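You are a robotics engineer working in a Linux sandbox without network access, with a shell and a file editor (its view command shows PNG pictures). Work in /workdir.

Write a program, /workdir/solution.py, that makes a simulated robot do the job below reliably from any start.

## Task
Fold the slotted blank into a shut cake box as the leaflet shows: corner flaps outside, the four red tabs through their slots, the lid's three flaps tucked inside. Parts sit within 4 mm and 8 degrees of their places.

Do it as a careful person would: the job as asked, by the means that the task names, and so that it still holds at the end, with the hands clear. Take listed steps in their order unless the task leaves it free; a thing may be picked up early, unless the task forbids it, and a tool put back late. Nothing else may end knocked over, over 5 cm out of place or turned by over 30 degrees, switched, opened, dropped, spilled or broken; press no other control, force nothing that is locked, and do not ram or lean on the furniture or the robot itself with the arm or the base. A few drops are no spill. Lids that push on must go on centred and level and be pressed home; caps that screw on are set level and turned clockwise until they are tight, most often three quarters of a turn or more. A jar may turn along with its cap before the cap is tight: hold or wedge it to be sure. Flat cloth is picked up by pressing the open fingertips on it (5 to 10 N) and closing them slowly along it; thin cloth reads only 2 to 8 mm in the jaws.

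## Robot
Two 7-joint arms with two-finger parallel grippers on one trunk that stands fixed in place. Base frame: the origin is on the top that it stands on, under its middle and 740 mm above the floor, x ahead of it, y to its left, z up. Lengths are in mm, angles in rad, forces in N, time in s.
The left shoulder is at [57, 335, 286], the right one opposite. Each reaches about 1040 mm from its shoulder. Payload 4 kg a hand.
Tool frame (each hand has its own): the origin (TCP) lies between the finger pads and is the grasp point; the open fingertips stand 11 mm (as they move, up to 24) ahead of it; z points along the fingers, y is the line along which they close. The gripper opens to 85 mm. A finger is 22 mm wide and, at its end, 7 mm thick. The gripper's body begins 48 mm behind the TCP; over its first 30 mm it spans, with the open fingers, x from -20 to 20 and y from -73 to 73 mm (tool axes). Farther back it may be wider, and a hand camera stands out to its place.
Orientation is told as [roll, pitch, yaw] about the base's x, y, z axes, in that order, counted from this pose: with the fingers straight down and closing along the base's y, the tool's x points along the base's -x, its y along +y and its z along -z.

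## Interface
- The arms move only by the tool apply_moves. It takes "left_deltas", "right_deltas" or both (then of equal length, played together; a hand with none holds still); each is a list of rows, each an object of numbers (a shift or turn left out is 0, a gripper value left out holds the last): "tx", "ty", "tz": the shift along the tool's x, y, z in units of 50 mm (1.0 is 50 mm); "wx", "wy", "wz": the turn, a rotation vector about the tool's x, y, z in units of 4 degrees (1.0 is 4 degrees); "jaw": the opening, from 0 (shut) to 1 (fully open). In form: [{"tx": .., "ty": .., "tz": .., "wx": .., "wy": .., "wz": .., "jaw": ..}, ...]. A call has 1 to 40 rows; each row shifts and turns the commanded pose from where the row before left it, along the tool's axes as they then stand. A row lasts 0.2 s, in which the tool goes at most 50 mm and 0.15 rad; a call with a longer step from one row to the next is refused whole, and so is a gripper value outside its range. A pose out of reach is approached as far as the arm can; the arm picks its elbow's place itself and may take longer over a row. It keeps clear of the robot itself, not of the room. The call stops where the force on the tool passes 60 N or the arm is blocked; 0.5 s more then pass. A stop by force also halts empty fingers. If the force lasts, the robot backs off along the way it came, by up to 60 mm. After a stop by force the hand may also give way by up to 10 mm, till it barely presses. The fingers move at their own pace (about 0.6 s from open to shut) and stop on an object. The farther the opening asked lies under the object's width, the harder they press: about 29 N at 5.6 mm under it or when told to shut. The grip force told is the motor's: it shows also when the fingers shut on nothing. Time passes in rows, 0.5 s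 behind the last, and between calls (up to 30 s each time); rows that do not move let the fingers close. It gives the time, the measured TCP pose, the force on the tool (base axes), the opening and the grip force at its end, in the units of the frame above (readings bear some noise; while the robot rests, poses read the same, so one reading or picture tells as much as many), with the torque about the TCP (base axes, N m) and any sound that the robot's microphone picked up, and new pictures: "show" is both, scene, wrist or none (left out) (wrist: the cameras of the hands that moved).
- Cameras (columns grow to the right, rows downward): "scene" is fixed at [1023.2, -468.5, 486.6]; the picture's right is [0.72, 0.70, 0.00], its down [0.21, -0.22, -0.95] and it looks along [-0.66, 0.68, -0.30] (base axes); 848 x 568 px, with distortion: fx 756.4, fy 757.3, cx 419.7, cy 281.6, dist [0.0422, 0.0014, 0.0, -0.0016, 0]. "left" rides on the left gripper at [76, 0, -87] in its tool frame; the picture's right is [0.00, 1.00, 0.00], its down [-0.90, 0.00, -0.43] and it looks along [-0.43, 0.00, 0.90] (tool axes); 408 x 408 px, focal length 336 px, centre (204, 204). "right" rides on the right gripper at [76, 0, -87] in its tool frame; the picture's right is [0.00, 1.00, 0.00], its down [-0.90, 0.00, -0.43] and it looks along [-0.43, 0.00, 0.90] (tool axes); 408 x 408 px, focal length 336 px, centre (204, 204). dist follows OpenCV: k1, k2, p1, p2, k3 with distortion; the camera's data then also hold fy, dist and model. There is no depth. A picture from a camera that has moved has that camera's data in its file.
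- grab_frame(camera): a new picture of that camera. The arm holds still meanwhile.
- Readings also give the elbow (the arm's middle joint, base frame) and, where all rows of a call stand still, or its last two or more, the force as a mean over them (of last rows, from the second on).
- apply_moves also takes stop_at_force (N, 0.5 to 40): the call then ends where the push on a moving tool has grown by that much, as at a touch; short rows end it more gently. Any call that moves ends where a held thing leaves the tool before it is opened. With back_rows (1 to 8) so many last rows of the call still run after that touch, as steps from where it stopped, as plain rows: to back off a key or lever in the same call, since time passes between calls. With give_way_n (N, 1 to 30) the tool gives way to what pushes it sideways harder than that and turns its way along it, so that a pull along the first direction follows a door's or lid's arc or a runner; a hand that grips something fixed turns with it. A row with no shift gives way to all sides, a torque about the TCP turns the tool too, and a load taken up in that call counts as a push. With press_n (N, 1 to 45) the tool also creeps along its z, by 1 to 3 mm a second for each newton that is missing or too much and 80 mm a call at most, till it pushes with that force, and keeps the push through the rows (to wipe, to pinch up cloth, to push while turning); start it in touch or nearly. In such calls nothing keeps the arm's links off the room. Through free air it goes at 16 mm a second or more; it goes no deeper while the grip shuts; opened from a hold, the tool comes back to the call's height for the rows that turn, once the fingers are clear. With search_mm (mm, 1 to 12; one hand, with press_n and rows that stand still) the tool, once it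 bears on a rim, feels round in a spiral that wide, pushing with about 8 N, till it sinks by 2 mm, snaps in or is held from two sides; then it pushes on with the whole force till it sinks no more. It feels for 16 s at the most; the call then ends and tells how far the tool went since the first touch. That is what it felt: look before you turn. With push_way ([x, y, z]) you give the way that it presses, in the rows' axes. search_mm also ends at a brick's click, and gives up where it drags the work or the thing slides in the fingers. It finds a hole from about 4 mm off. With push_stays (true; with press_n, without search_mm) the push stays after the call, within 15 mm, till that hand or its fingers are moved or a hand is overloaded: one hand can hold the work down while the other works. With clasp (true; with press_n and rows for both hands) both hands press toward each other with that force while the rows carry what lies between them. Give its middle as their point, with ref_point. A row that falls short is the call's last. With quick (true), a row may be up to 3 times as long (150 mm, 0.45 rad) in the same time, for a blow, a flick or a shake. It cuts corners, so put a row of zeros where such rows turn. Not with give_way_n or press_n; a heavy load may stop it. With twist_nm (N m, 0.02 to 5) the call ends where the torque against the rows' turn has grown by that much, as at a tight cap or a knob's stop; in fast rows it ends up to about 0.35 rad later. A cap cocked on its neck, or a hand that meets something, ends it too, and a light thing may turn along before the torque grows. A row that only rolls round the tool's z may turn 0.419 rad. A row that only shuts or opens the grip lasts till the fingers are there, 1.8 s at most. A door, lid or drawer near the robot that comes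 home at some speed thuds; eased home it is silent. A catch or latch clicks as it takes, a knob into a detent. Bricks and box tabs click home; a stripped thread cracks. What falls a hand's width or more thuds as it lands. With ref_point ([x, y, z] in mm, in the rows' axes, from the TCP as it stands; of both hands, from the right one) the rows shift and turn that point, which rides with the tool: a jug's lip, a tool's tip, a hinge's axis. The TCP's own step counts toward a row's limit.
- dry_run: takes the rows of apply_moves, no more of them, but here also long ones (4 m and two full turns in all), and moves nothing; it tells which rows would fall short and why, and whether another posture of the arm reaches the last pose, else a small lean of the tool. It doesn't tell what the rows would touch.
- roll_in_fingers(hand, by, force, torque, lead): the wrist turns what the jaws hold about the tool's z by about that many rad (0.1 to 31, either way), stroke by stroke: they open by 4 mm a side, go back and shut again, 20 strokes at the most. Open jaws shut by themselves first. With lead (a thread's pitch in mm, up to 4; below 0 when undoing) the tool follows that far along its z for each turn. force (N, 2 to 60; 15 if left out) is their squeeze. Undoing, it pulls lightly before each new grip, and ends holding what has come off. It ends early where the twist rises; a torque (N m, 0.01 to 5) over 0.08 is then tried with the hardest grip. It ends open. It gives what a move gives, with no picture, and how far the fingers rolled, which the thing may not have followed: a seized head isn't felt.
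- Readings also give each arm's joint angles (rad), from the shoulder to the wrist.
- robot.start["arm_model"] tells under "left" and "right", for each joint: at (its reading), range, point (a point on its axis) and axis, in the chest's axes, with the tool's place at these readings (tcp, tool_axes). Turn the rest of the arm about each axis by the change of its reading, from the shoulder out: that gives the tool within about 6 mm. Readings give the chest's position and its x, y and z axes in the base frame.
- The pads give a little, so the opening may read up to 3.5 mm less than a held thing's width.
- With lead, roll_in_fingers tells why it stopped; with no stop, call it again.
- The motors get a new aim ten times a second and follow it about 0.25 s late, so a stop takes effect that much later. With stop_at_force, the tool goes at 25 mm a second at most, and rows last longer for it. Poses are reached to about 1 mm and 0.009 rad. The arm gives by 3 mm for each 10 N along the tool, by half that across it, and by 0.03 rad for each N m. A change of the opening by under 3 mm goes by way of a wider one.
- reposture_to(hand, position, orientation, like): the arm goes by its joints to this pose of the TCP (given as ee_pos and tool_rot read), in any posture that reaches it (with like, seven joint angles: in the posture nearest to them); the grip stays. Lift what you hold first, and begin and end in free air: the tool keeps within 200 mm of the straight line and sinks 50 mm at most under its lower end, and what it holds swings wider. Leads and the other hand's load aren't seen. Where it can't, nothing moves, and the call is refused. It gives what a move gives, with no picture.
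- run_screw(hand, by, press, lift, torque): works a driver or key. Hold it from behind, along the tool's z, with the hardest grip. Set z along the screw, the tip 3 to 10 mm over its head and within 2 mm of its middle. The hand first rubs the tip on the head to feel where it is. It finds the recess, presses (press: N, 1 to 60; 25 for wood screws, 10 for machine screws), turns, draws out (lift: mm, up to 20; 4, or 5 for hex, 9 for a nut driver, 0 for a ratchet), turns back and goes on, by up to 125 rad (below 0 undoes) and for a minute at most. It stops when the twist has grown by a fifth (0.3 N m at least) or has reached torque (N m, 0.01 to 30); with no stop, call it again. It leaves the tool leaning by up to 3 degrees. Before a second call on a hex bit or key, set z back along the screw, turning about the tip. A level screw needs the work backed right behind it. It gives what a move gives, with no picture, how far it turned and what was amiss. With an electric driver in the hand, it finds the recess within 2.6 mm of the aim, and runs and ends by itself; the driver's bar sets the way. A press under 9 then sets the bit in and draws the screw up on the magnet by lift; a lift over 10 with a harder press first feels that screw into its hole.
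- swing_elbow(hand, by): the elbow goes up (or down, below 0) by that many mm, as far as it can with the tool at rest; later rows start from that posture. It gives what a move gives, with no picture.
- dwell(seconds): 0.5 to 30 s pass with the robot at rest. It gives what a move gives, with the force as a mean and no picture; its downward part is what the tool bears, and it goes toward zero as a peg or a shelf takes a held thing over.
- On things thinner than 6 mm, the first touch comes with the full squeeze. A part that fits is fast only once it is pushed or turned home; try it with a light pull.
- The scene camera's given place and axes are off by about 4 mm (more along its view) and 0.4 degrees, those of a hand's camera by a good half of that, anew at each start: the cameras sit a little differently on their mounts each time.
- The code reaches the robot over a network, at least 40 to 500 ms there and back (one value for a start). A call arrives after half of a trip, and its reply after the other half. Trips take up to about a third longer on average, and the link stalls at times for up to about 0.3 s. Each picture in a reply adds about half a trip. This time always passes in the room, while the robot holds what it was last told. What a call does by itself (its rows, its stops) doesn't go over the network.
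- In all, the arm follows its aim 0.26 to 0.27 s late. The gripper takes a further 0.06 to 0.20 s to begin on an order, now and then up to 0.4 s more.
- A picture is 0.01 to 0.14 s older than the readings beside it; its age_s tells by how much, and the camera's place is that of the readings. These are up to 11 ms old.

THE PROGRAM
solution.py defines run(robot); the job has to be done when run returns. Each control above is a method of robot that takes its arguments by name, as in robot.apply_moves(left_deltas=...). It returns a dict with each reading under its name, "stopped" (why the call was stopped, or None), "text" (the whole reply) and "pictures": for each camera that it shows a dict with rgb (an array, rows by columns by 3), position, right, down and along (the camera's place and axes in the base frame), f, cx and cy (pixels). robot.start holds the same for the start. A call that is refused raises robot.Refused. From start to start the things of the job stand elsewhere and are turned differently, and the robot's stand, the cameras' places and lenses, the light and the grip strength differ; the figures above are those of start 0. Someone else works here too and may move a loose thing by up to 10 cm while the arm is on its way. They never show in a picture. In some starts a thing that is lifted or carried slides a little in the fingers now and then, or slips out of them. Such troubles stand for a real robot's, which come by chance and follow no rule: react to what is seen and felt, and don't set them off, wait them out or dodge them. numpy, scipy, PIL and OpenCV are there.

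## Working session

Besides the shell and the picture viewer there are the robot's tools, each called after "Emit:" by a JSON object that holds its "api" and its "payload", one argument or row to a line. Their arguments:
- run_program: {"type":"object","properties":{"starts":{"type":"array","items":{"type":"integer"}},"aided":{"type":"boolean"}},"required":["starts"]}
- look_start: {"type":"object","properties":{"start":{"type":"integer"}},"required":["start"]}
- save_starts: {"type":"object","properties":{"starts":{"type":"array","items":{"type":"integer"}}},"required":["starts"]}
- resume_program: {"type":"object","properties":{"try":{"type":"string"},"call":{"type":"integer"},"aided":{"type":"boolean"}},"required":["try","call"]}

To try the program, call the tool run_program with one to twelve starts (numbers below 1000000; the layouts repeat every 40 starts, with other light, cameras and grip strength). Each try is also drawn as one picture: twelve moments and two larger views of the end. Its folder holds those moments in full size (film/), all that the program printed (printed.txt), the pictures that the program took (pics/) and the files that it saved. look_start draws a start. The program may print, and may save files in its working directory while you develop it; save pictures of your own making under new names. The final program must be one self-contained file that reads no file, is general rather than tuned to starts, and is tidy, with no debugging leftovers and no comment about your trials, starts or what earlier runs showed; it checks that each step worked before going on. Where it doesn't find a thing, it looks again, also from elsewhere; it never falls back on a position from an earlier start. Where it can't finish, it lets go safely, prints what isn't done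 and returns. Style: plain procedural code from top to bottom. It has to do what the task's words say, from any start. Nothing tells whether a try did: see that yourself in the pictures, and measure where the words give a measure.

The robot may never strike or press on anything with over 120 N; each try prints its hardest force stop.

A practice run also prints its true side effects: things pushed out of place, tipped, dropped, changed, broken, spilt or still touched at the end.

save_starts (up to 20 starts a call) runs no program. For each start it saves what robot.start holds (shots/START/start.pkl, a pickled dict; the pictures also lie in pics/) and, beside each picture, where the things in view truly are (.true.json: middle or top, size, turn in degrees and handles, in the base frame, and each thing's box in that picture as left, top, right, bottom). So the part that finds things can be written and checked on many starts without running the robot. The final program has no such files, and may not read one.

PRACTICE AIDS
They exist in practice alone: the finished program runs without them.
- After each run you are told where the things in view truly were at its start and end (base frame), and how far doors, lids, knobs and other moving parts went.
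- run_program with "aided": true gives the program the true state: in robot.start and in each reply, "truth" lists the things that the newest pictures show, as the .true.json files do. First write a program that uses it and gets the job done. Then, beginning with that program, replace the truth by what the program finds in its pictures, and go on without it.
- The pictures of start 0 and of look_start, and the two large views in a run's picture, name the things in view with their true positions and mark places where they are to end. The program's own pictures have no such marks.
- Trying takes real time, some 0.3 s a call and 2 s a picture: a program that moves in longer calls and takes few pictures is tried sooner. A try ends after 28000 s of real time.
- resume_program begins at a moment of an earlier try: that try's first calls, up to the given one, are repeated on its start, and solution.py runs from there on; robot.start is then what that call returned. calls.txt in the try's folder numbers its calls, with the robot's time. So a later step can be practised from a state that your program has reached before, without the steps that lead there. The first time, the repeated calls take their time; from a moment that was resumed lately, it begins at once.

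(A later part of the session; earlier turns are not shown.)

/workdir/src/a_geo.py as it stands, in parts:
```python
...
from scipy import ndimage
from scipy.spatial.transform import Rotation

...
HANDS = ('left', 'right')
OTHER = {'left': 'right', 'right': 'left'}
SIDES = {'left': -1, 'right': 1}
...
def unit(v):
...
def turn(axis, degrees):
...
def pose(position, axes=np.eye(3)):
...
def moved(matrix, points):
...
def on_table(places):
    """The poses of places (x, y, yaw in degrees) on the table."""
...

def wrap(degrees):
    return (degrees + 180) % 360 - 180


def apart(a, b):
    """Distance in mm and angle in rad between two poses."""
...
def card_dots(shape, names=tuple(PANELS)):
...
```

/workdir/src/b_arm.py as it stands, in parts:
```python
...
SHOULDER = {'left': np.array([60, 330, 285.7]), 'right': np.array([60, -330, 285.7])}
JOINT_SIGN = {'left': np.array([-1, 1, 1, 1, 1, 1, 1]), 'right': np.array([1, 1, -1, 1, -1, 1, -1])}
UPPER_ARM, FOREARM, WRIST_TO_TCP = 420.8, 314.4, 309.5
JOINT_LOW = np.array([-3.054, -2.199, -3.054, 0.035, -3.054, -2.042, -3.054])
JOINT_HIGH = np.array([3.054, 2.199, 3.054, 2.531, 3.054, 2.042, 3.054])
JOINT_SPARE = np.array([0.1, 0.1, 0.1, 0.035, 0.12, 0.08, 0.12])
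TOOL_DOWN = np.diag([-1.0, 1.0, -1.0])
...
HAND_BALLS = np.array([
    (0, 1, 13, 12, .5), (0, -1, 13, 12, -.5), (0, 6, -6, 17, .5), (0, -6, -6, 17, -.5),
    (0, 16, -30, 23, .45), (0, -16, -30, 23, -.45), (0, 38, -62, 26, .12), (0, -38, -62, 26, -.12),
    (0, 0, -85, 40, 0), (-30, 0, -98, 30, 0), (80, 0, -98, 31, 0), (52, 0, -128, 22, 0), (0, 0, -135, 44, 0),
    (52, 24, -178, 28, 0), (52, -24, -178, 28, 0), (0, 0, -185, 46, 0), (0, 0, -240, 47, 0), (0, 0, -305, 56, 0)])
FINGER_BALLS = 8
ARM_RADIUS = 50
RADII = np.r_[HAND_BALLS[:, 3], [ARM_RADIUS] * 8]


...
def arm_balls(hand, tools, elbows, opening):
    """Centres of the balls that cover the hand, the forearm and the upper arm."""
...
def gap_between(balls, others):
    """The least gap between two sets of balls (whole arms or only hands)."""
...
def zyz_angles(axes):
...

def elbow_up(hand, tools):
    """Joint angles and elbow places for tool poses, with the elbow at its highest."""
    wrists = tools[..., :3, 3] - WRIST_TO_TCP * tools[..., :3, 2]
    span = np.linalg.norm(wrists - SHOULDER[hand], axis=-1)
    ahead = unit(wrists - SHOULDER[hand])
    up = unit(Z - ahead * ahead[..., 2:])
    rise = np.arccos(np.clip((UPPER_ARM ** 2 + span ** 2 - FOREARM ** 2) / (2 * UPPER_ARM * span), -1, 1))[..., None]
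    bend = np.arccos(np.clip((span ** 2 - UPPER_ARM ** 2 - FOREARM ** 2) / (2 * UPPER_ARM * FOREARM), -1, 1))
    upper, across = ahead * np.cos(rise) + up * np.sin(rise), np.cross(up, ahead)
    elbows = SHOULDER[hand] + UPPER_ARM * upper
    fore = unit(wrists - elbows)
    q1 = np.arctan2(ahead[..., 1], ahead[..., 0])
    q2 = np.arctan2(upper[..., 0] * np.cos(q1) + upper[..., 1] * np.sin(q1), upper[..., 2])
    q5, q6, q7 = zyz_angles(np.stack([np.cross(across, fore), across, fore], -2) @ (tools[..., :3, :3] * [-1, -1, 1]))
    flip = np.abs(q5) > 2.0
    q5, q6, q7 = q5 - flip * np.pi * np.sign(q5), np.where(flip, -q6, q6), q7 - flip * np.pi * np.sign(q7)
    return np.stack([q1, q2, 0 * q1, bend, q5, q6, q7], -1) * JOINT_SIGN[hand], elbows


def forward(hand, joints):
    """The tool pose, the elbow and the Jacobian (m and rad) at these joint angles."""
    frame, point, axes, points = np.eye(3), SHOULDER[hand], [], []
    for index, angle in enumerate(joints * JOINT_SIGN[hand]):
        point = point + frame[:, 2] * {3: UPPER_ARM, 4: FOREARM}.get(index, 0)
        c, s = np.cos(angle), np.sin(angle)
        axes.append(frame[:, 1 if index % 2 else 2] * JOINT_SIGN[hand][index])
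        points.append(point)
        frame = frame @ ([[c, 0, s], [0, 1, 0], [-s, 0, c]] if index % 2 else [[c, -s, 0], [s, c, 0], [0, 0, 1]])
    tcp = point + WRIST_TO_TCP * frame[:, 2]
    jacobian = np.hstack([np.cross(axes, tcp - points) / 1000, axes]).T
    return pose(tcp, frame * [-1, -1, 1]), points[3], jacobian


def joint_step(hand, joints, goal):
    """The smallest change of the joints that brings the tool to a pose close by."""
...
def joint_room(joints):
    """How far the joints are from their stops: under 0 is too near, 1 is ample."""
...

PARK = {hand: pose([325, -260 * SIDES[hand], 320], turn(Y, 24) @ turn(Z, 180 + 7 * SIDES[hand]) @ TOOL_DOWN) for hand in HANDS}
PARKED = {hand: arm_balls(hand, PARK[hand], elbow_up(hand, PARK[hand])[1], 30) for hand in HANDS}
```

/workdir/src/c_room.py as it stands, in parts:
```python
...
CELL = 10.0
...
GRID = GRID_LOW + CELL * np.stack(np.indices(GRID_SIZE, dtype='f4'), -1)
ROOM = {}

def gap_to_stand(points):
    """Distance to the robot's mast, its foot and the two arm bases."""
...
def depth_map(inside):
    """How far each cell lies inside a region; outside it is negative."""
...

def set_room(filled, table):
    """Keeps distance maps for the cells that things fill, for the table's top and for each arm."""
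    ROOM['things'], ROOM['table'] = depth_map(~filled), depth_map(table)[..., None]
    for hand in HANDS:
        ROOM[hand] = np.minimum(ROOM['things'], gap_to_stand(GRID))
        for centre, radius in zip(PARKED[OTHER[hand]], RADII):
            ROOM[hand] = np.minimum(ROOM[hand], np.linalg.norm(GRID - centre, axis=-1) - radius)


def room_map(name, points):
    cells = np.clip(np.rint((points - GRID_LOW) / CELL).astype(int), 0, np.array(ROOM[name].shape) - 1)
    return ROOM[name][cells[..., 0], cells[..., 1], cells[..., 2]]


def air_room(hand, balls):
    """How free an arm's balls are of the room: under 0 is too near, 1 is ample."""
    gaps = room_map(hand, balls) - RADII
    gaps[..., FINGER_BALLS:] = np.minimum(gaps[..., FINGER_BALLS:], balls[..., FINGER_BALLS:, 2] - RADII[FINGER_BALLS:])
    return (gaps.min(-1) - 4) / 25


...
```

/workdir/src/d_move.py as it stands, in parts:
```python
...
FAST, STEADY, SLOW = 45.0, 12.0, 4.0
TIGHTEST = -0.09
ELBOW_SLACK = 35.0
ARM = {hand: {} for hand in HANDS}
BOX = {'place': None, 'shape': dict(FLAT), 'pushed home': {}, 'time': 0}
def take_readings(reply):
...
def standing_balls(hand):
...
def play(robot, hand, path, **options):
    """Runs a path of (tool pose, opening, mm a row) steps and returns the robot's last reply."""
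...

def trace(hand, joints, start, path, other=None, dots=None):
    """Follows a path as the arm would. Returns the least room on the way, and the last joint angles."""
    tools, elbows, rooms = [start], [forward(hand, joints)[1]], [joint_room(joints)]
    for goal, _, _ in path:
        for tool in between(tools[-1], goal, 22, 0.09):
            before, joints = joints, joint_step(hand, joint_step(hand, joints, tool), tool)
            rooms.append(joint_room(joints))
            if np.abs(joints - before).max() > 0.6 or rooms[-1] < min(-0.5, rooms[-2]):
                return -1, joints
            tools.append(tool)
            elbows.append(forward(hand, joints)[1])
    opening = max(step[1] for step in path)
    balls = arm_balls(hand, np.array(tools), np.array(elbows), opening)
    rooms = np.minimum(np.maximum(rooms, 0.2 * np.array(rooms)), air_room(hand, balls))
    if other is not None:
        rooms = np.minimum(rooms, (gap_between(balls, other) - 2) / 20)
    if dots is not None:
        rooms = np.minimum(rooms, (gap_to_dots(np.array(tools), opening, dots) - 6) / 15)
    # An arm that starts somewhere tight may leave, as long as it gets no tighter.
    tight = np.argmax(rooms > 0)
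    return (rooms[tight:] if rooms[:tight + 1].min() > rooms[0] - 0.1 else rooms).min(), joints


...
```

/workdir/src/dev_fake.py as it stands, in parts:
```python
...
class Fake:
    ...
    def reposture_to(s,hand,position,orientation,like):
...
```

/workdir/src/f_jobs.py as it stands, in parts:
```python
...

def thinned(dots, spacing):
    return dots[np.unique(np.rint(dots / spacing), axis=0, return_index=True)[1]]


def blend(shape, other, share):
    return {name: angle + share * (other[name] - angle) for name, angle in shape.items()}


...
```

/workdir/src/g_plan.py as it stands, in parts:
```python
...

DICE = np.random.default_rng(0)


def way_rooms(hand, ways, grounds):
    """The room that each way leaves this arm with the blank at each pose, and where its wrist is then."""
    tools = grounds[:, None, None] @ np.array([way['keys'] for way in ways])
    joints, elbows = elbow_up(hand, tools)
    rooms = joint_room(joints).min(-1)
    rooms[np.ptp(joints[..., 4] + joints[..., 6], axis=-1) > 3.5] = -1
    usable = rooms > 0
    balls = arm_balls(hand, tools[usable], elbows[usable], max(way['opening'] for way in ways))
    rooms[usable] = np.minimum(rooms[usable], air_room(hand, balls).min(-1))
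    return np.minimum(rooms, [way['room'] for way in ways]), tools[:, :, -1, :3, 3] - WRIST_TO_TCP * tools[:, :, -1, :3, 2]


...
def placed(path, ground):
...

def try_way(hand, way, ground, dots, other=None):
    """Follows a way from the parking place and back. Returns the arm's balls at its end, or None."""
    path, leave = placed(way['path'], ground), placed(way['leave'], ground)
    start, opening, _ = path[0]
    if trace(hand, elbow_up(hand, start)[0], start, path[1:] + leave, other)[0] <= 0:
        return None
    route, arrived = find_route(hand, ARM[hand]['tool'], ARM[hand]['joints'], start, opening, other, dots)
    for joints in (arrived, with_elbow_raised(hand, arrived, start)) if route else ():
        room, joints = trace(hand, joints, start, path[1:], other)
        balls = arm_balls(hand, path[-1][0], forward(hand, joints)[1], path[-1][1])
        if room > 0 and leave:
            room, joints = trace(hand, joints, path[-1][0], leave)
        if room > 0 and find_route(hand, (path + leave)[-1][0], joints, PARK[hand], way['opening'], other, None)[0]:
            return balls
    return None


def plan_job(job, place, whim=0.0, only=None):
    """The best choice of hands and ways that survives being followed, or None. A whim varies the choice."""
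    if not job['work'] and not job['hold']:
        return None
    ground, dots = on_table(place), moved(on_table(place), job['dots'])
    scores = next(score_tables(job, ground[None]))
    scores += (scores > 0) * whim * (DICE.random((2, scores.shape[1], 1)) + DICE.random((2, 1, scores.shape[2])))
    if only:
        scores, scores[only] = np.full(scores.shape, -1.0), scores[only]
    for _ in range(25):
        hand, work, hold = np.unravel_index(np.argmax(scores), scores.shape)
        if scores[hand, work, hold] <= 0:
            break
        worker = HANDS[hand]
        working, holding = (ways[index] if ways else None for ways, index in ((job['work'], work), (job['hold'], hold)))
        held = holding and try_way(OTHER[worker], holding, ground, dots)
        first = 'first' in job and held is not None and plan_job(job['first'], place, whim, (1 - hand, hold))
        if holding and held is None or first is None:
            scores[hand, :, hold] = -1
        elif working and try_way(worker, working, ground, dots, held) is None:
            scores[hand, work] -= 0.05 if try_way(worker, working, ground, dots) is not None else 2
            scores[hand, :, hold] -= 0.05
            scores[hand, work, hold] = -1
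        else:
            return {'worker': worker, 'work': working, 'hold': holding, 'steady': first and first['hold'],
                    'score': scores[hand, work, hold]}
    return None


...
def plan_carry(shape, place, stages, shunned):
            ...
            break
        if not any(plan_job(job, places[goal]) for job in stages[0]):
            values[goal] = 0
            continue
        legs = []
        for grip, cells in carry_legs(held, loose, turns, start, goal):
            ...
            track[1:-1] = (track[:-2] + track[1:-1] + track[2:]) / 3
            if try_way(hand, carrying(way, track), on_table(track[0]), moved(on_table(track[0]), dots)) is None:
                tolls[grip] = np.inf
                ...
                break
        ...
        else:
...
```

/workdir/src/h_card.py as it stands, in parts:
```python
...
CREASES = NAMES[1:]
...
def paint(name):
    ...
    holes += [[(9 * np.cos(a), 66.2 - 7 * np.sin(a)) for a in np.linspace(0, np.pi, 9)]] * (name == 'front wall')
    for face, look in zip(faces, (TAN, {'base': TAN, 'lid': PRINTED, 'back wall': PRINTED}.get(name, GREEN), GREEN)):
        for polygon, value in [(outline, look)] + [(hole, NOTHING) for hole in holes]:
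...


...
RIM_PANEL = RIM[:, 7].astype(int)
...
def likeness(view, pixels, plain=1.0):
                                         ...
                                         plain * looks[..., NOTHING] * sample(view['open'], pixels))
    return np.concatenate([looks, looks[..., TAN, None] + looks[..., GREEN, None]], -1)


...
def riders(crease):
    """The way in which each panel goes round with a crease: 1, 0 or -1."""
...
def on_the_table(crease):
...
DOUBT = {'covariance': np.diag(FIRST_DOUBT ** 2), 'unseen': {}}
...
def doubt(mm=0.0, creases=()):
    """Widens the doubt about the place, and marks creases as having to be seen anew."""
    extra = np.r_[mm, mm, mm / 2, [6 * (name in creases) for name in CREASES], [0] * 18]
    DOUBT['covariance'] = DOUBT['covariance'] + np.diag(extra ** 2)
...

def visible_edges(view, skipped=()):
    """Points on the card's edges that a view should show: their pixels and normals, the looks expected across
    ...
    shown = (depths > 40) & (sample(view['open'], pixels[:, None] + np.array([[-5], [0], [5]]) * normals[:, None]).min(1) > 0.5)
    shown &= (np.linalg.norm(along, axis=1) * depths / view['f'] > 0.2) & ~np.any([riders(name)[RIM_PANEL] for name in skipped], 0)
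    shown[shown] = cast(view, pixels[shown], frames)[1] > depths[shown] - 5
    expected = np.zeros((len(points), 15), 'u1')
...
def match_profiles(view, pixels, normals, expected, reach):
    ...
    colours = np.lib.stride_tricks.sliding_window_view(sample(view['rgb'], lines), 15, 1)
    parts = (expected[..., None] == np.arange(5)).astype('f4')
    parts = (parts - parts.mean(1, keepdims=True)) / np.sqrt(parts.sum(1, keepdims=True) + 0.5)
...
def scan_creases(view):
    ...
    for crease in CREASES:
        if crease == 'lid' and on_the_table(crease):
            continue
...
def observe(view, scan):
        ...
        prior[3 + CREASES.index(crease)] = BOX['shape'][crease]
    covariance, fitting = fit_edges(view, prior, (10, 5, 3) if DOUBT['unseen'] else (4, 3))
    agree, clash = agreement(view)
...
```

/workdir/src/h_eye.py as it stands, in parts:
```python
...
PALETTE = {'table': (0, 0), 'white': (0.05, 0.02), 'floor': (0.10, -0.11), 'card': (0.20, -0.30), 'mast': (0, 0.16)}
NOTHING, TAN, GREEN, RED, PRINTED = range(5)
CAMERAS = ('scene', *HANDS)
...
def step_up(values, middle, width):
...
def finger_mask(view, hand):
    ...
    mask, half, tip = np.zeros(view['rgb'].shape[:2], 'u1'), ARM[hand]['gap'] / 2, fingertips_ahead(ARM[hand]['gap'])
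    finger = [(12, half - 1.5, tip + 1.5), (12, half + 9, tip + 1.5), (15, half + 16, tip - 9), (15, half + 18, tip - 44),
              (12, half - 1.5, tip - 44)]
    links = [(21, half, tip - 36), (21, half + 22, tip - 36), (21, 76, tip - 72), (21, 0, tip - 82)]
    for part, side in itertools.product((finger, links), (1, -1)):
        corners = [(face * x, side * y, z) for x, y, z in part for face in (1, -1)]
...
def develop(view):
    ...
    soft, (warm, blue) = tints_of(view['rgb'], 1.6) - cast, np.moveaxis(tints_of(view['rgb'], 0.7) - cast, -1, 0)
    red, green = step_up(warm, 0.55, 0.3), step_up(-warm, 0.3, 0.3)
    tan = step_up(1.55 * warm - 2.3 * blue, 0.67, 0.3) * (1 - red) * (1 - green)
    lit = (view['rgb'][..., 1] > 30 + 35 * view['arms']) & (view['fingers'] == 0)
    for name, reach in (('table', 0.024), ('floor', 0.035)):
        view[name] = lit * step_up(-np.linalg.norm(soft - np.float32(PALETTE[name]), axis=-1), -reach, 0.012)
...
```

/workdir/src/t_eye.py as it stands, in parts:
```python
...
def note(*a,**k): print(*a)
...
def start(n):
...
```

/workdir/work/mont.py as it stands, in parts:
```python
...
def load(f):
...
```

View /workdir/work/v.png

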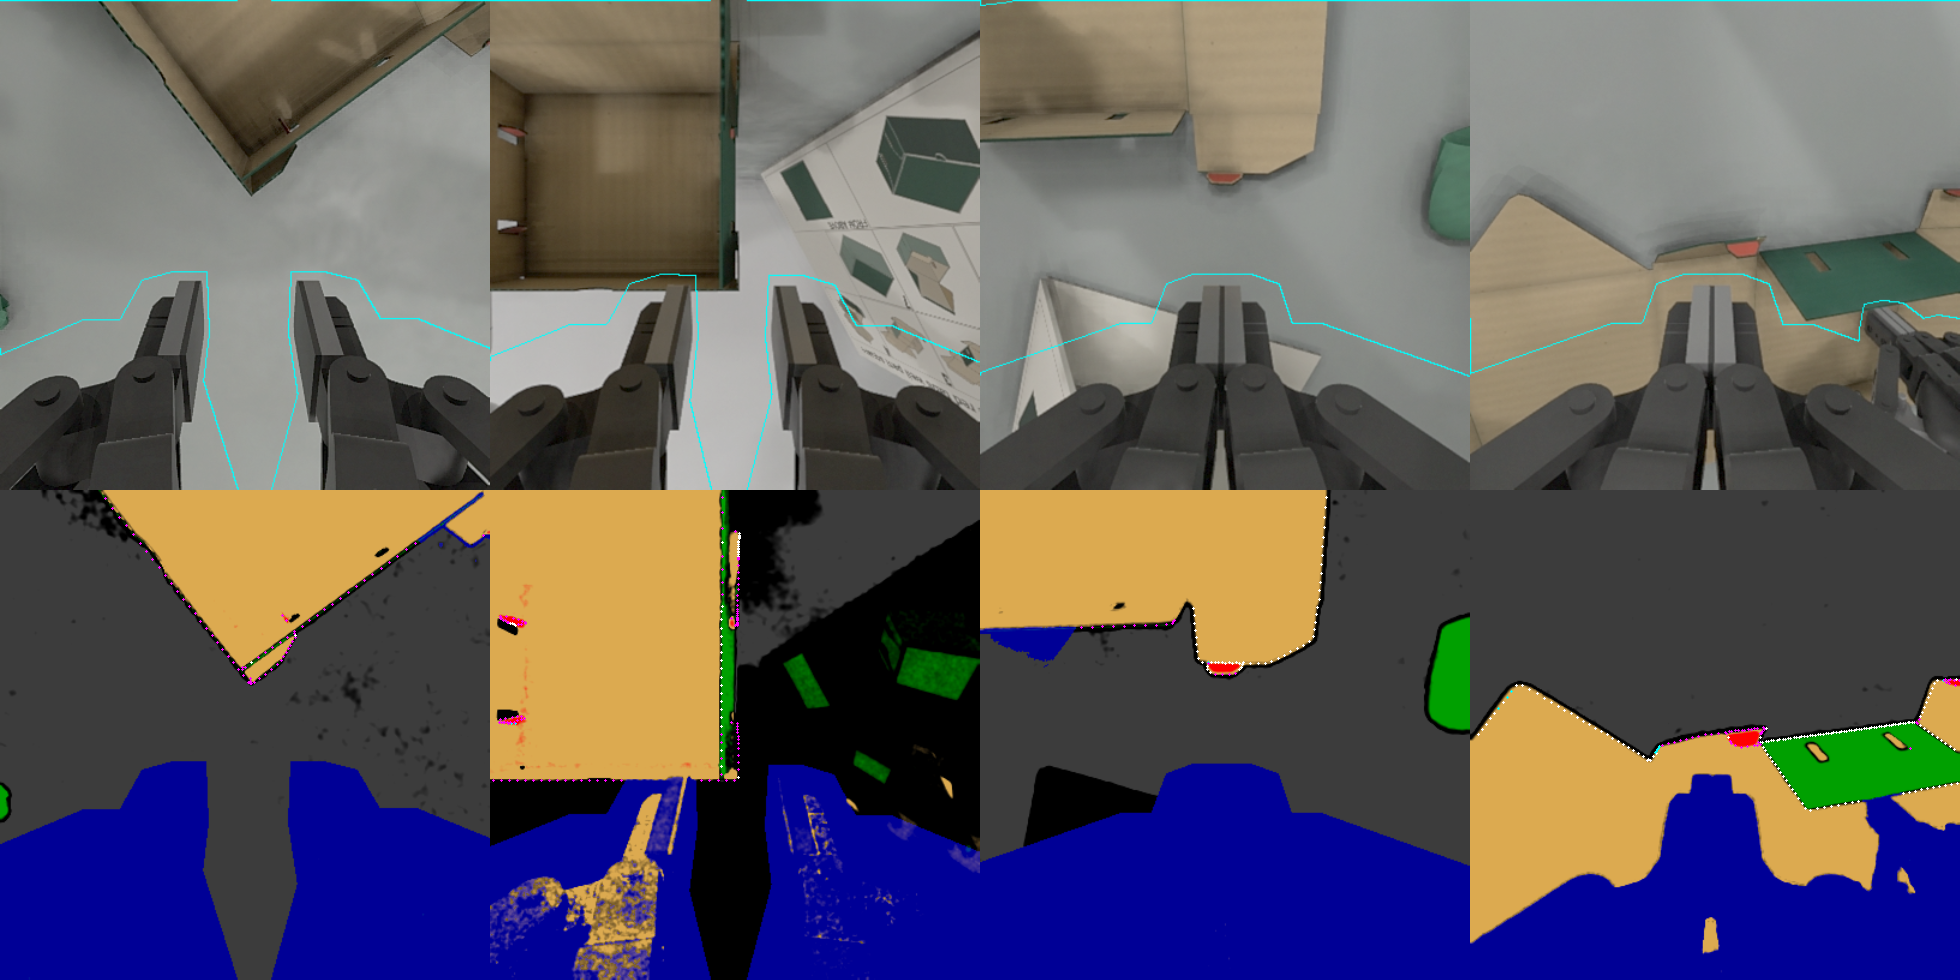

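```bash
cd /workdir/src; cp -r /workdir/src /workdir/work/src_before_joint; python3 - <<'E'
import re
def sub(f,a,b,n=1):
    s=open(f).read();assert a in s,(f,a);open(f,'w').write(s.replace(a,b) if n==0 else s.replace(a,b,n))
def between(f,a,b,new):
    s=open(f).read();i=s.index(a);j=s.index(b,i) if b else len(s);open(f,'w').write(s[:i]+new+s[j:])
# eye
sub('h_eye.py',"NOTHING, TAN, GREEN, RED, PRINTED = range(5)","NOTHING, TAN, GREEN, RED, PRINTED, CUT = range(6)")
between('h_eye.py',"    finger = [(12,","    for part, side",'''    finger = [(11.5, half - 1, tip + 0.5), (11.5, half + 8, tip + 0.5), (13, half + 14, tip - 9), (13, half + 16, tip - 46),
              (11.5, half - 1, tip - 46)]
    links = [(20, half, tip - 44), (20, half + 20, tip - 44), (20, 74, tip - 80), (20, 0, tip - 84)]
''')
between('h_eye.py',"    red, green = step_up","    for name, reach",'''    free = 1 - view['fingers']
    red, green = free * step_up(warm, 0.55, 0.3), free * step_up(-warm, 0.3, 0.3)
    tan = free * step_up(1.55 * warm - 2.3 * blue, 0.67, 0.3) * (1 - red) * (1 - green)
    lit = free * (view['rgb'][..., 1] > 30 + 35 * view['arms'])
''')
# card
sub('h_card.py',".get(name, GREEN), GREEN)):",".get(name, GREEN), CUT)):")
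sub('h_card.py',"    return np.concatenate([looks, looks[..., TAN, None] + looks[..., GREEN, None]], -1)",
"""    either = looks[..., TAN, None] + looks[..., GREEN, None]
    return np.concatenate([looks, either, np.maximum(either, plain)], -1)""")
sub('h_card.py',"expected[..., None] == np.arange(5)","expected[..., None] == np.arange(CUT + 1)")
sub('h_card.py',"    shown &= (np.linalg.norm(along, axis=1) * depths / view['f'] > 0.2) & ~np.any([riders(name)[RIM_PANEL] for name in skipped], 0)\n",
"""    shown &= np.linalg.norm(along, axis=1) * depths / view['f'] > 0.2
    shown &= ~np.any([riders(name)[RIM_PANEL] for name in (*skipped, *too_small(view))], 0)
""")
sub('h_card.py',"def visible_edges(",'''def too_small(view):
    return [name for name in CREASES if name.endswith('tab') and view['camera'] == 'scene']


def visible_edges(''')
sub('h_card.py',"        if crease == 'lid' and on_the_table(crease):","        if crease == 'lid' and on_the_table(crease) or crease in too_small(view):")
sub('h_card.py',"    extra = np.r_[mm, mm, mm / 2, [6 * (name in creases) for name in CREASES], [0] * 18]","    extra = np.r_[mm, mm, mm / 2, [8 if name in creases else min(mm, 2) for name in CREASES], [0] * 18]")
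sub('h_card.py',"(10, 5, 3) if DOUBT['unseen'] else (4, 3))","(10, 5, 3))")
# arm
sub('b_arm.py',"ARM_RADIUS = 50\nRADII = np.r_[HAND_BALLS[:, 3], [ARM_RADIUS] * 8]\n","RADII = np.r_[HAND_BALLS[:, 3], 50, 50, 50, 50, 58, 50, 50, 50]\nARM = {hand: {} for hand in HANDS}\n")
between('b_arm.py',"def elbow_up(","def forward(",'''def usual_posture(hand, tools):
    """Joint angles and elbow places for tool poses: the elbow is up, but for the arm's chosen swivel."""
    wrists = tools[..., :3, 3] - WRIST_TO_TCP * tools[..., :3, 2]
    span = np.linalg.norm(wrists - SHOULDER[hand], axis=-1)
    ahead = unit(wrists - SHOULDER[hand])
    up, swivel = unit(Z - ahead * ahead[..., 2:]), np.radians(ARM[hand]['swivel'])
    up = up * np.cos(swivel) + np.cross(up, ahead) * np.sin(swivel)
    rise = np.arccos(np.clip((UPPER_ARM ** 2 + span ** 2 - FOREARM ** 2) / (2 * UPPER_ARM * span), -1, 1))[..., None]
    bend = np.arccos(np.clip((span ** 2 - UPPER_ARM ** 2 - FOREARM ** 2) / (2 * UPPER_ARM * FOREARM), -1, 1))
    upper, across = ahead * np.cos(rise) + up * np.sin(rise), np.cross(up, ahead)
    elbows = SHOULDER[hand] + UPPER_ARM * upper
    fore = unit(wrists - elbows)
    shoulder = zyz_angles(np.stack([np.cross(across, upper), across, upper], -1))
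    wrist = zyz_angles(np.stack([np.cross(across, fore), across, fore], -2) @ (tools[..., :3, :3] * [-1, -1, 1]))
    joints = [*twin_angles(shoulder, ARM[hand]['leans back']), bend, *twin_angles(wrist, np.abs(wrist[0]) > 2.0)]
    return np.stack(joints, -1) * JOINT_SIGN[hand], elbows


def arm_at(hand, joints):
    """The tool poses and the elbow places at some sets of joint angles."""
    joints = joints * JOINT_SIGN[hand]
    upper = Rotation.from_euler('ZYZ', joints[:, :3]).as_matrix()
    fore = upper @ Rotation.from_rotvec(joints[:, 3:4] * Y).as_matrix()
    elbows, tools = SHOULDER[hand] + UPPER_ARM * upper[..., 2], np.tile(np.eye(4), (len(joints), 1, 1))
    tools[:, :3, :3] = fore @ Rotation.from_euler('ZYZ', joints[:, 4:]).as_matrix() * [-1, -1, 1]
    tools[:, :3, 3] = elbows + FOREARM * fore[..., 2] + WRIST_TO_TCP * tools[:, :3, 2]
    return tools, elbows


''')
sub('b_arm.py',"def usual_posture(",'''def twin_angles(angles, twin):
    """Where twin is set, the other three angles that give the same turn."""
    first, middle, last = angles
    return first - twin * np.pi * np.sign(first), np.where(twin, -middle, middle), last - twin * np.pi * np.sign(last)


def usual_posture(''')
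between('b_arm.py',"PARK = {hand",None,"")
s=open('b_arm.py').read().rstrip()+'\n';open('b_arm.py','w').write(s)
E
python3 - <<'E'
import pickle,numpy as np
np.set_printoptions(suppress=True,precision=2,linewidth=170)
for n in range(40):
    s=pickle.load(open(f'/workdir/shots/{n}/start.pkl','rb'))
    print(n,*[(np.round(s[h+'_ee_pos']).astype(int).tolist(),np.array(s[h+'_joint angles'])[[0,1,2,4,6]].round(1).tolist()) for h in('left','right')])
E
```

```text
0 ([428, 619, 294], [-0.5, 0.4, 0.2, -0.1, -2.4]) ([369, 73, 343], [0.9, 0.5, 0.0, -0.0, 2.2])
1 ([373, 336, 244], [-2.1, -0.8, -1.3, -0.7, -2.1]) ([446, -533, 286], [-0.0, 0.4, 0.7, -0.2, -2.4])
2 ([474, 266, 279], [-0.3, 0.4, -0.7, 0.2, 2.8]) ([441, -129, 278], [0.0, 0.4, -0.6, 0.2, 2.4])
3 ([364, 258, 244], [-1.9, -0.8, -1.2, -0.8, -2.3]) ([460, -572, 292], [-0.2, 0.4, 0.5, -0.2, -2.4])
4 ([374, 335, 244], [-2.1, -0.5, -1.6, -0.5, -2.5]) ([481, -533, 283], [0.0, 0.4, 0.7, -0.3, -2.4])
5 ([400, 226, 322], [-0.6, 0.3, -1.2, 0.3, 2.5]) ([436, -148, 320], [-0.1, 0.3, -0.7, 0.2, 2.5])
6 ([364, 258, 244], [-1.9, -0.8, -1.3, -0.7, -2.4]) ([393, -527, 341], [-0.2, 0.2, 0.5, -0.1, -2.5])
7 ([364, 258, 269], [-1.8, -0.6, -1.3, -0.6, -2.6]) ([435, -614, 269], [-0.5, 0.4, 0.3, -0.1, -2.4])
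8 ([524, 559, 250], [-0.1, 0.6, 0.7, -0.4, -2.4]) ([376, 16, 276], [0.8, 0.4, -0.0, 0.0, 2.3])
9 ([374, 336, 260], [1.9, -0.6, 1.4, 0.6, 2.4]) ([448, -489, 260], [0.2, 0.4, 0.8, -0.3, -2.5])
10 ([453, -76, 343], [0.8, 0.6, 0.1, -0.0, 2.4]) ([497, -602, 272], [-0.2, 0.5, 0.5, -0.3, -2.4])
11 ([542, -34, 334], [0.6, 0.8, -0.2, 0.1, 2.5]) ([432, -537, 327], [-0.0, 0.3, 0.6, -0.2, -2.4])
12 ([430, 164, 296], [-0.2, 0.4, -0.8, 0.3, 2.4]) ([474, -266, 342], [-0.6, 0.5, -1.3, 0.5, 2.5])
13 ([448, 103, 288], [0.1, 0.4, -0.6, 0.2, 2.4]) ([441, -317, 291], [-0.9, 0.7, -1.6, 0.7, 2.4])
14 ([452, 471, 257], [0.2, 0.3, 0.7, -0.2, -2.5]) ([375, 33, 316], [0.9, 0.4, 0.0, -0.0, 2.3])
15 ([448, 491, 261], [0.1, 0.3, 0.7, -0.2, -2.5]) ([372, 57, 268], [0.9, 0.5, 0.0, 0.0, 2.2])
16 ([505, 558, 237], [-0.1, 0.5, 0.6, -0.3, -2.4]) ([452, 85, 246], [0.8, 0.7, 0.1, -0.0, 2.4])
17 ([492, 412, 292], [0.6, 0.5, 1.2, -0.5, -2.5]) ([376, 15, 305], [0.8, 0.4, 0.0, -0.0, 2.3])
18 ([543, -25, 320], [0.6, 0.8, -0.2, 0.1, 2.5]) ([394, -441, 301], [0.8, 0.4, 1.5, -0.4, -2.3])
19 ([501, 210, 247], [-0.2, 0.5, -0.7, 0.4, 2.6]) ([495, -224, 259], [-0.4, 0.6, -1.0, 0.5, 2.4])
20 ([372, -52, 280], [0.7, 0.5, -0.3, 0.2, 2.1]) ([407, -477, 308], [0.2, 0.2, 0.8, -0.1, -2.6])
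21 ([364, 258, 244], [-1.8, -0.6, -1.4, -0.6, -2.6]) ([439, -611, 275], [-0.5, 0.4, 0.3, -0.1, -2.4])
22 ([364, 258, 244], [-1.8, -0.7, -1.3, -0.7, -2.5]) ([386, -504, 322], [-0.1, 0.2, 0.5, -0.1, -2.6])
23 ([472, 489, 244], [0.1, 0.4, 0.7, -0.3, -2.5]) ([371, 59, 297], [0.9, 0.5, 0.0, -0.0, 2.3])
24 ([414, 628, 289], [-0.5, 0.4, 0.3, -0.1, -2.3]) ([374, 43, 307], [0.9, 0.4, -0.0, 0.0, 2.3])
25 ([428, 458, 296], [0.1, 0.2, 0.6, -0.1, -2.7]) ([376, 19, 302], [0.9, 0.4, 0.1, -0.0, 2.3])
26 ([374, -38, 252], [0.8, 0.5, -0.1, 0.0, 2.3]) ([433, -615, 244], [-0.5, 0.4, 0.2, -0.1, -2.4])
27 ([372, -58, 250], [1.0, 0.5, 0.1, -0.1, 2.3]) ([426, -460, 343], [0.4, 0.2, 0.9, -0.2, -2.6])
28 ([453, -77, 343], [0.9, 0.6, 0.1, -0.1, 2.4]) ([358, -514, 296], [-0.1, 0.1, 0.5, -0.1, -2.5])
29 ([443, 608, 275], [-0.4, 0.4, 0.3, -0.1, -2.4]) ([374, 41, 279], [0.9, 0.4, 0.0, -0.0, 2.3])
30 ([374, 335, 244], [-2.1, -0.7, -1.3, -0.7, -2.2]) ([379, -554, 308], [-0.3, 0.2, 0.4, -0.1, -2.4])
31 ([376, -13, 278], [0.7, 0.4, -0.2, 0.1, 2.2]) ([511, -552, 239], [-0.1, 0.6, 0.6, -0.3, -2.4])
32 ([527, 470, 271], [0.2, 0.5, 0.8, -0.4, -2.5]) ([449, -101, 273], [0.2, 0.4, -0.5, 0.2, 2.4])
33 ([455, 67, 264], [0.3, 0.5, -0.4, 0.2, 2.4]) ([444, -314, 296], [-2.2, -0.8, -1.3, -0.8, -2.3])
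34 ([399, 554, 304], [-0.2, 0.3, 0.5, -0.1, -2.4]) ([374, 47, 294], [0.9, 0.4, 0.1, -0.0, 2.3])
35 ([536, 93, 275], [0.2, 0.6, -0.5, 0.3, 2.5]) ([523, -349, 290], [0.6, 0.5, 1.0, -0.4, -2.7])
36 ([374, 336, 244], [1.9, -0.5, 1.5, 0.6, 2.5]) ([444, -554, 279], [-0.1, 0.4, 0.6, -0.2, -2.4])
37 ([414, 527, 282], [-0.0, 0.3, 0.6, -0.2, -2.5]) ([376, 12, 266], [0.8, 0.4, -0.1, 0.0, 2.3])
38 ([364, 258, 182], [-1.9, -0.5, -1.7, -0.6, -2.6]) ([351, -532, 343], [-0.3, 0.1, 0.4, -0.0, -2.5])
39 ([424, 462, 341], [-0.0, 0.2, 0.4, -0.1, -2.7]) ([376, 1, 244], [0.8, 0.4, -0.1, 0.0, 2.3])
```

```bash
cd /workdir/src; python3 - <<'E'
import pickle,numpy as np,cv2
ims=[]
for n in (20,0,7,9,14,28):
    s=pickle.load(open(f'/workdir/shots/{n}/start.pkl','rb'));im=cv2.resize(s['pictures']['scene']['rgb'][...,::-1],None,fx=.7,fy=.7,interpolation=cv2.INTER_AREA);cv2.putText(im,str(n),(5,30),0,1,(0,0,255),2);ims.append(im)
cv2.imwrite('../work/v.png',np.vstack([np.hstack(ims[:3]),np.hstack(ims[3:])]))
E
```

```text
(no output)
```

View /workdir/work/v.png

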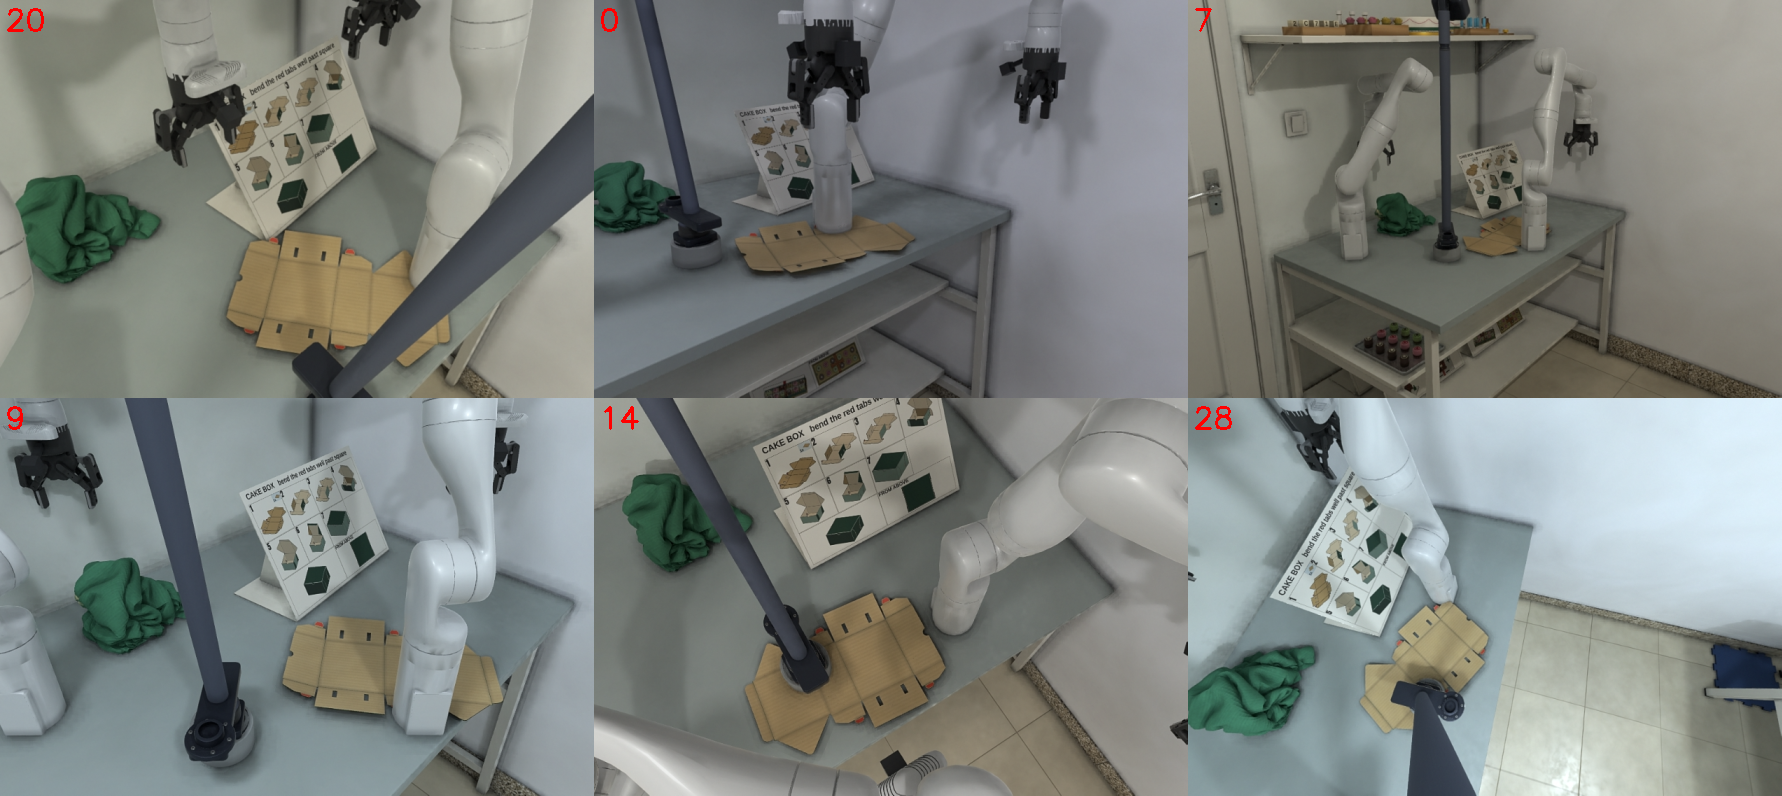

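```bash
cd /workdir/src; python3 - <<'E'
def sub(f,a,b,n=1):
    s=open(f).read();assert a in s,(f,a);open(f,'w').write(s.replace(a,b) if n==0 else s.replace(a,b,n))
def between(f,a,b,new):
    s=open(f).read();i=s.index(a);j=s.index(b,i) if b else len(s);open(f,'w').write(s[:i]+new+s[j:])
open('ed.py','w').write('''def sub(f,a,b,n=1):
    s=open(f).read();assert a in s,(f,a);open(f,'w').write(s.replace(a,b) if n==0 else s.replace(a,b,n))
def between(f,a,b,new):
    s=open(f).read();i=s.index(a);j=s.index(b,i) if b else len(s);open(f,'w').write(s[:i]+new+s[j:])
''')
sub('b_arm.py',"JOINT_SPARE = np.array([0.1, 0.1, 0.1,","JOINT_SPARE = np.array([0.1, 0.1, 0.25,")
sub('c_room.py',"ROOM = {}","ROOM = {'screens': np.zeros((0, 3))}")
between('c_room.py',"def set_room(","def room_map(",'''def set_room(walls, things, table):
    """Keeps distance maps for the cells that are filled and for the table's top, and the cells that block the view."""
    stand = gap_to_stand(GRID)
    ROOM['things'], ROOM['table'] = depth_map(~(walls | things)), depth_map(table)[..., None]
    ROOM['fixed'] = np.minimum(ROOM['things'], stand)
    solid = things | (stand < -4)
    ROOM['screens'] = thinned(GRID[solid & ~ndimage.binary_erosion(solid)], 2 * CELL)


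''')
sub('c_room.py','''def air_room(hand, balls):
    """How free an arm's balls are of the room: under 0 is too near, 1 is ample."""
    gaps = room_map(hand, balls) - RADII''','''def air_room(name, balls):
    """How free an arm's balls are in a map of the room: under 0 is too near, 1 is ample."""
    gaps = room_map(name, balls) - RADII''')
open('c_room.py','a').write('''
def tool_rooms(hand, tools, name):
    joints, elbows = usual_posture(hand, tools)
    return np.minimum(joint_room(joints), air_room(name, arm_balls(hand, tools, elbows, 40)))


def choose_posture(hand):
    """Chooses the swivel that serves an arm best in this room, and its parking place. An upper arm that
    leans back under a shelf can't pass the vertical, so it stays that way."""
    arm = ARM[hand]
    arm['leans back'] = bool(arm['joints'][1] < 0 and room_map('fixed', SHOULDER[hand] + UPPER_ARM * Z) < 80)
    tools = np.array([pose(spot, axes) for spot in itertools.product((130, 230, 330), range(-200, 201, 100), (40, 140))
                      for axes in PRESS_AXES])
    scores = {}
    for arm['swivel'] in (0, *range(-45, -14, 10), *range(15, 46, 10)):
        scores[arm['swivel']] = (tool_rooms(hand, tools, 'fixed').clip(0, 1) ** 0.3).mean() - 0.03 * bool(arm['swivel'])
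    arm['swivel'] = max(scores, key=scores.get)
    changes = np.array(list(itertools.product((0, -60, 60), (0, -60, -120, 60), (0, -30), (0, -35, -70, 35, 70), (0, -45, 45))))
    tools = np.array([pose([325 + x, -SIDES[hand] * (260 + y), 320 + z],
                           turn(Z, toward) @ turn(Y, 24) @ turn(Z, 180 + 7 * SIDES[hand] + roll) @ TOOL_DOWN)
                      for x, y, z, toward, roll in changes])
    upright = np.abs(usual_posture(hand, tools)[0][:, 1]) < 0.12
    arm['parking'] = tools[np.argmax(tool_rooms(hand, tools, 'fixed').clip(-3, 0.8) - upright - np.abs(changes).sum(1) / 600)]
    note('posture', hand, arm['swivel'], arm['leans back'], arm['parking'][:3, 3], arm['parking'][:3, 2].round(1), tool_rooms(hand, arm['parking'], 'fixed').round(1), {k: round(v, 2) for k, v in scores.items()})


def set_parking():
    """Keeps a distance map for each arm, with the other one parked."""
    for hand in HANDS:
        choose_posture(hand)
    for hand, other in OTHER.items():
        parking = ARM[other]['parking']
        ROOM[hand] = ROOM['fixed']
        for centre, radius in zip(arm_balls(other, parking, usual_posture(other, parking)[1], 30), RADII):
            ROOM[hand] = np.minimum(ROOM[hand], np.linalg.norm(GRID - centre.astype('f4'), axis=-1) - radius)
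''')
between('f_jobs.py',"def thinned(","def blend(","")
sub('a_geo.py',"def wrap(",'''def thinned(points, spacing):
    return points[np.unique(np.rint(points / spacing), axis=0, return_index=True)[1]]


def wrap(''')
between('d_move.py',"TIGHTEST","BOX = ",'''JOINT_REACH = np.array([650, 750, 550, 550, 250, 330, 120])
DICE = np.random.default_rng(0)
''')
sub('g_plan.py',"DICE = np.random.default_rng(0)\n\n\n","")
between('d_move.py',"def trace(",None,'''def trace(hand, joints, start, path, other=None, room=None):
    """Follows a path as the arm would. Returns the least room on the way, and the last joint angles."""
    tools, postures = [start], [joints]
    for goal, _, _ in path:
        for tool in between(tools[-1], goal, 22, 0.09):
            joints = joint_step(hand, joint_step(hand, joints, tool), tool)
            if np.abs(joints - postures[-1]).max() > 0.6 or joint_room(joints) < -0.5:
                return -1, joints
            tools.append(tool)
            postures.append(joints)
    postures = np.array(postures)
    balls = arm_balls(hand, *arm_at(hand, postures), max(step[1] for step in path))
    rooms = np.minimum(joint_room(postures), air_room(room or hand, balls))
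    if other is not None:
        rooms = np.minimum(rooms, (gap_between(balls, other) - 2) / 20)
    return rooms.min(), joints


def posture_gaps(hand, postures, dots):
    """The gap, less a margin, that each posture leaves to the room, to the robot itself and to the card."""
    balls = arm_balls(hand, *arm_at(hand, postures), ARM[hand]['opening'])
    own = np.linalg.norm(balls[:, :15, None] - balls[:, None, -3:], axis=-1) - RADII[:15, None] - RADII[-1]
    card = dots.query(balls)[0] - RADII
    return np.minimum.reduce([25 * air_room('fixed', balls), gap_between(balls, standing_balls(OTHER[hand])) - 12,
                              own.min((1, 2)), card.min(1) - 14, (balls[..., 2] - RADII).min(1) - 14])


def joint_distance(a, b):
    return np.linalg.norm((b - a) * JOINT_REACH, axis=-1)


def clear_part(hand, a, b, ends, dots):
    """How far the joints can go straight from a toward b. Less of a gap will do near a route's tight ends."""
    steps = np.linspace(a, b, int(joint_distance(a, b) / 20) + 2)
    wanted = np.min([np.maximum(gap - 11 + joint_distance(steps, end) / 8, min(gap, 0) - 1) for end, gap in ends], 0)
    blocked = posture_gaps(hand, steps, dots) < np.minimum(wanted, 9)
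    return steps[max(0, np.argmax(blocked) - 2)] if blocked.any() else b


def find_route(hand, start, goal):
    """Postures that lead clear of everything from one to another, or None. Random trees grow from both ends."""
    dots = cKDTree([-999 * Z] if BOX['place'] is None else moved(on_table(BOX['place']), card_dots(BOX['shape'])))
    ends = list(zip((start, goal), posture_gaps(hand, np.array([start, goal]), dots)))
    trees, spot = ([[start]], [[goal]]), goal
    for attempt in range(900):
        for tree in trees[::-1 if attempt % 2 else 1]:
            branch = tree[np.argmin(joint_distance(np.array([branch[-1] for branch in tree]), spot))]
            wanted, spot = spot, clear_part(hand, branch[-1], spot, ends, dots)
            tree.append(branch + [spot])
        if spot is wanted:
            break
        spot = start + DICE.random() * (goal - start) + DICE.normal(0, min(1.5, 0.25 + attempt / 200), 7)
        spot = spot.clip(JOINT_LOW + JOINT_SPARE, JOINT_HIGH - JOINT_SPARE)
    else:
        return None
    route = trees[0][-1] + trees[1][-1][-2::-1]
    for attempt in range(80):
        index = 1 + attempt % max(1, len(route) - 2)
        if len(route) > 2:
            before, corner, after = route[index - 1:index + 2]
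            nearer = corner + DICE.random(7) * (before + DICE.random() * (after - before) - corner)
            if clear_part(hand, before, after, ends, dots) is after:
                del route[index]
            elif all(clear_part(hand, end, nearer, ends, dots) is nearer for end in (before, after)):
                route[index] = nearer
    return route


def legs_between(hand, a, b):
    """Postures from a to b, close enough for the tool to go nearly straight from each to the next."""
    for count in itertools.count(1):
        tcps = arm_at(hand, np.linspace(a, b, 8 * count + 1))[0][:, :3, 3]
        legs = [tcps[8 * leg:8 * leg + 9] for leg in range(count)]
        if all(np.linalg.norm(leg - np.linspace(leg[0], leg[-1], 9), axis=1).max() < 140
               and leg[[0, -1], 2].min() - leg[:, 2].min() < 30 for leg in legs):
            return list(np.linspace(a, b, count + 1)[1:])


def reposture(robot, hand, tool, joints):
    """Goes straight by the joints to a pose. Where that is refused, the tool is led along the same curve."""
    arm, angles = ARM[hand], Rotation.from_matrix(tool[:3, :3] @ TOOL_DOWN).as_euler('xyz')
    try:
        reply = take_readings(robot.reposture_to(hand=hand, position=tool[:3, 3].tolist(), orientation=angles.tolist(),
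                                                 like=joints.tolist()))
    except robot.Refused as refusal:
        note('REFUSED', hand, refusal, arm['joints'].round(2), joints.round(2), loud=True)
        tools = [*arm_at(hand, np.linspace(arm['joints'], joints, 9)[1:-1])[0], tool]
        play(robot, hand, [(step, arm['opening'], FAST) for step in tools])
        return
    arm['tool'] = tool if apart(tool, arm['measured'])[0] < 5 else arm['measured']
    note_leg(hand, joints, reply)
    if reply['stopped']:
        raise RuntimeError(f"the {hand} arm was stopped: {reply['stopped']}")


def travel(robot, hand, tool, opening):
    """Takes a hand through the air to a pose, in the usual posture."""
    arm, goal = ARM[hand], usual_posture(hand, tool)[0]
    if opening != arm['opening']:
        play(robot, hand, [(arm['tool'], opening, SLOW)])
    for _ in range(3):
        if apart(arm['tool'], tool)[0] < 5 and np.abs(arm['joints'] - goal).max() < 0.25:
            return
        route = find_route(hand, arm['joints'], goal)
        if route is None:
            break
        postures = [joints for a, b in zip(route, route[1:]) for joints in legs_between(hand, a, b)]
        note_route(hand, route, postures)
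        for joints, step in zip(postures, [*arm_at(hand, np.array(postures))[0][:-1], tool]):
            reposture(robot, hand, step, joints)
            if np.abs(arm['joints'] - joints).max() > 0.25:
                break
    else:
        if apart(arm['tool'], tool)[0] < 5:
            return
    raise RuntimeError(f'no clear way for the {hand} arm')


def park(robot, hand):
    travel(robot, hand, ARM[hand]['parking'], ARM[hand]['opening'])


def park_both(robot):
    for hand in sorted(HANDS, key=lambda hand: apart(ARM[hand]['tool'], ARM[OTHER[hand]]['parking'])[0]):
        park(robot, hand)
''')
sub('a_geo.py',"from scipy.spatial.transform","from scipy.spatial import cKDTree\nfrom scipy.spatial.transform")
sub('g_plan.py',"elbow_up(hand, tools)","usual_posture(hand, tools)")
between('g_plan.py',"def try_way(","def plan_job(",'''def try_way(hand, way, ground, other=None):
    """Follows a way in and out. Returns the arm's balls where it bears on the card, or None."""
    path, leave = placed(way['path'], ground), placed(way['leave'], ground)
    room, joints = trace(hand, usual_posture(hand, path[0][0])[0], path[0][0], path[1:], other)
    if room <= 0 or trace(hand, joints, path[-1][0], leave, other)[0] <= 0:
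        return None
    return arm_balls(hand, path[-1][0], forward(hand, joints)[1], path[-1][1])


''')
sub('g_plan.py',"    ground, dots = on_table(place), moved(on_table(place), job['dots'])\n","    ground = on_table(place)\n")
sub('g_plan.py',"ground, dots","ground",0)
sub('g_plan.py',", on_table(track[0]), moved(on_table(track[0]), dots)) is None",", on_table(track[0])) is None")
E
grep -n "dots" g_plan.py
cat > t8.py <<'E'
from t_eye import *
T=pickle.load(open('../work/tables.pkl','rb'))
s=pickle.load(open('../shots/7/start.pkl','rb'));p=s['pictures']['scene'];m=np.linalg.inv(T[7])
def hit(px,axis,val):
    d=p['along']+(px[0]-p['cx'])/p['f']*p['right']+(px[1]-p['cy'])/p['f']*p['down'];o=moved(m,[p['position']])[0];d=m[:3,:3]@d;return o+d*(val-o[axis])/d[axis]
print('bracket foot',hit((86,133),1,420),'switch',hit((155,177),1,420),'right foot',hit((378,135),1,420),'shelf left wall',hit((76,55),1,420))
cv2.imwrite('../work/v.png',cv2.resize(p['rgb'][:220,40:560,::-1],None,fx=2.5,fy=2.5))
E
python3 t8.py
```

```text
26:    for index, card in enumerate(card_room(job['dots'], job['rests'], grounds)):
46:    usable = np.flatnonzero(card_room(job['dots'], job['rests'], grounds) > 0) if job['work'] or job['hold'] else []
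170:    start, dots = (int(-low[0]), int(-low[1]), 12), card_dots(shape)[::3]
172:    card = card_room(dots, rests, on_table(places))
bracket foot [-649.59  420.    583.42] switch [-483.84  420.    460.66] right foot [363.68 420.   494.31] shelf left wall [-649.7   420.    755.68]
```

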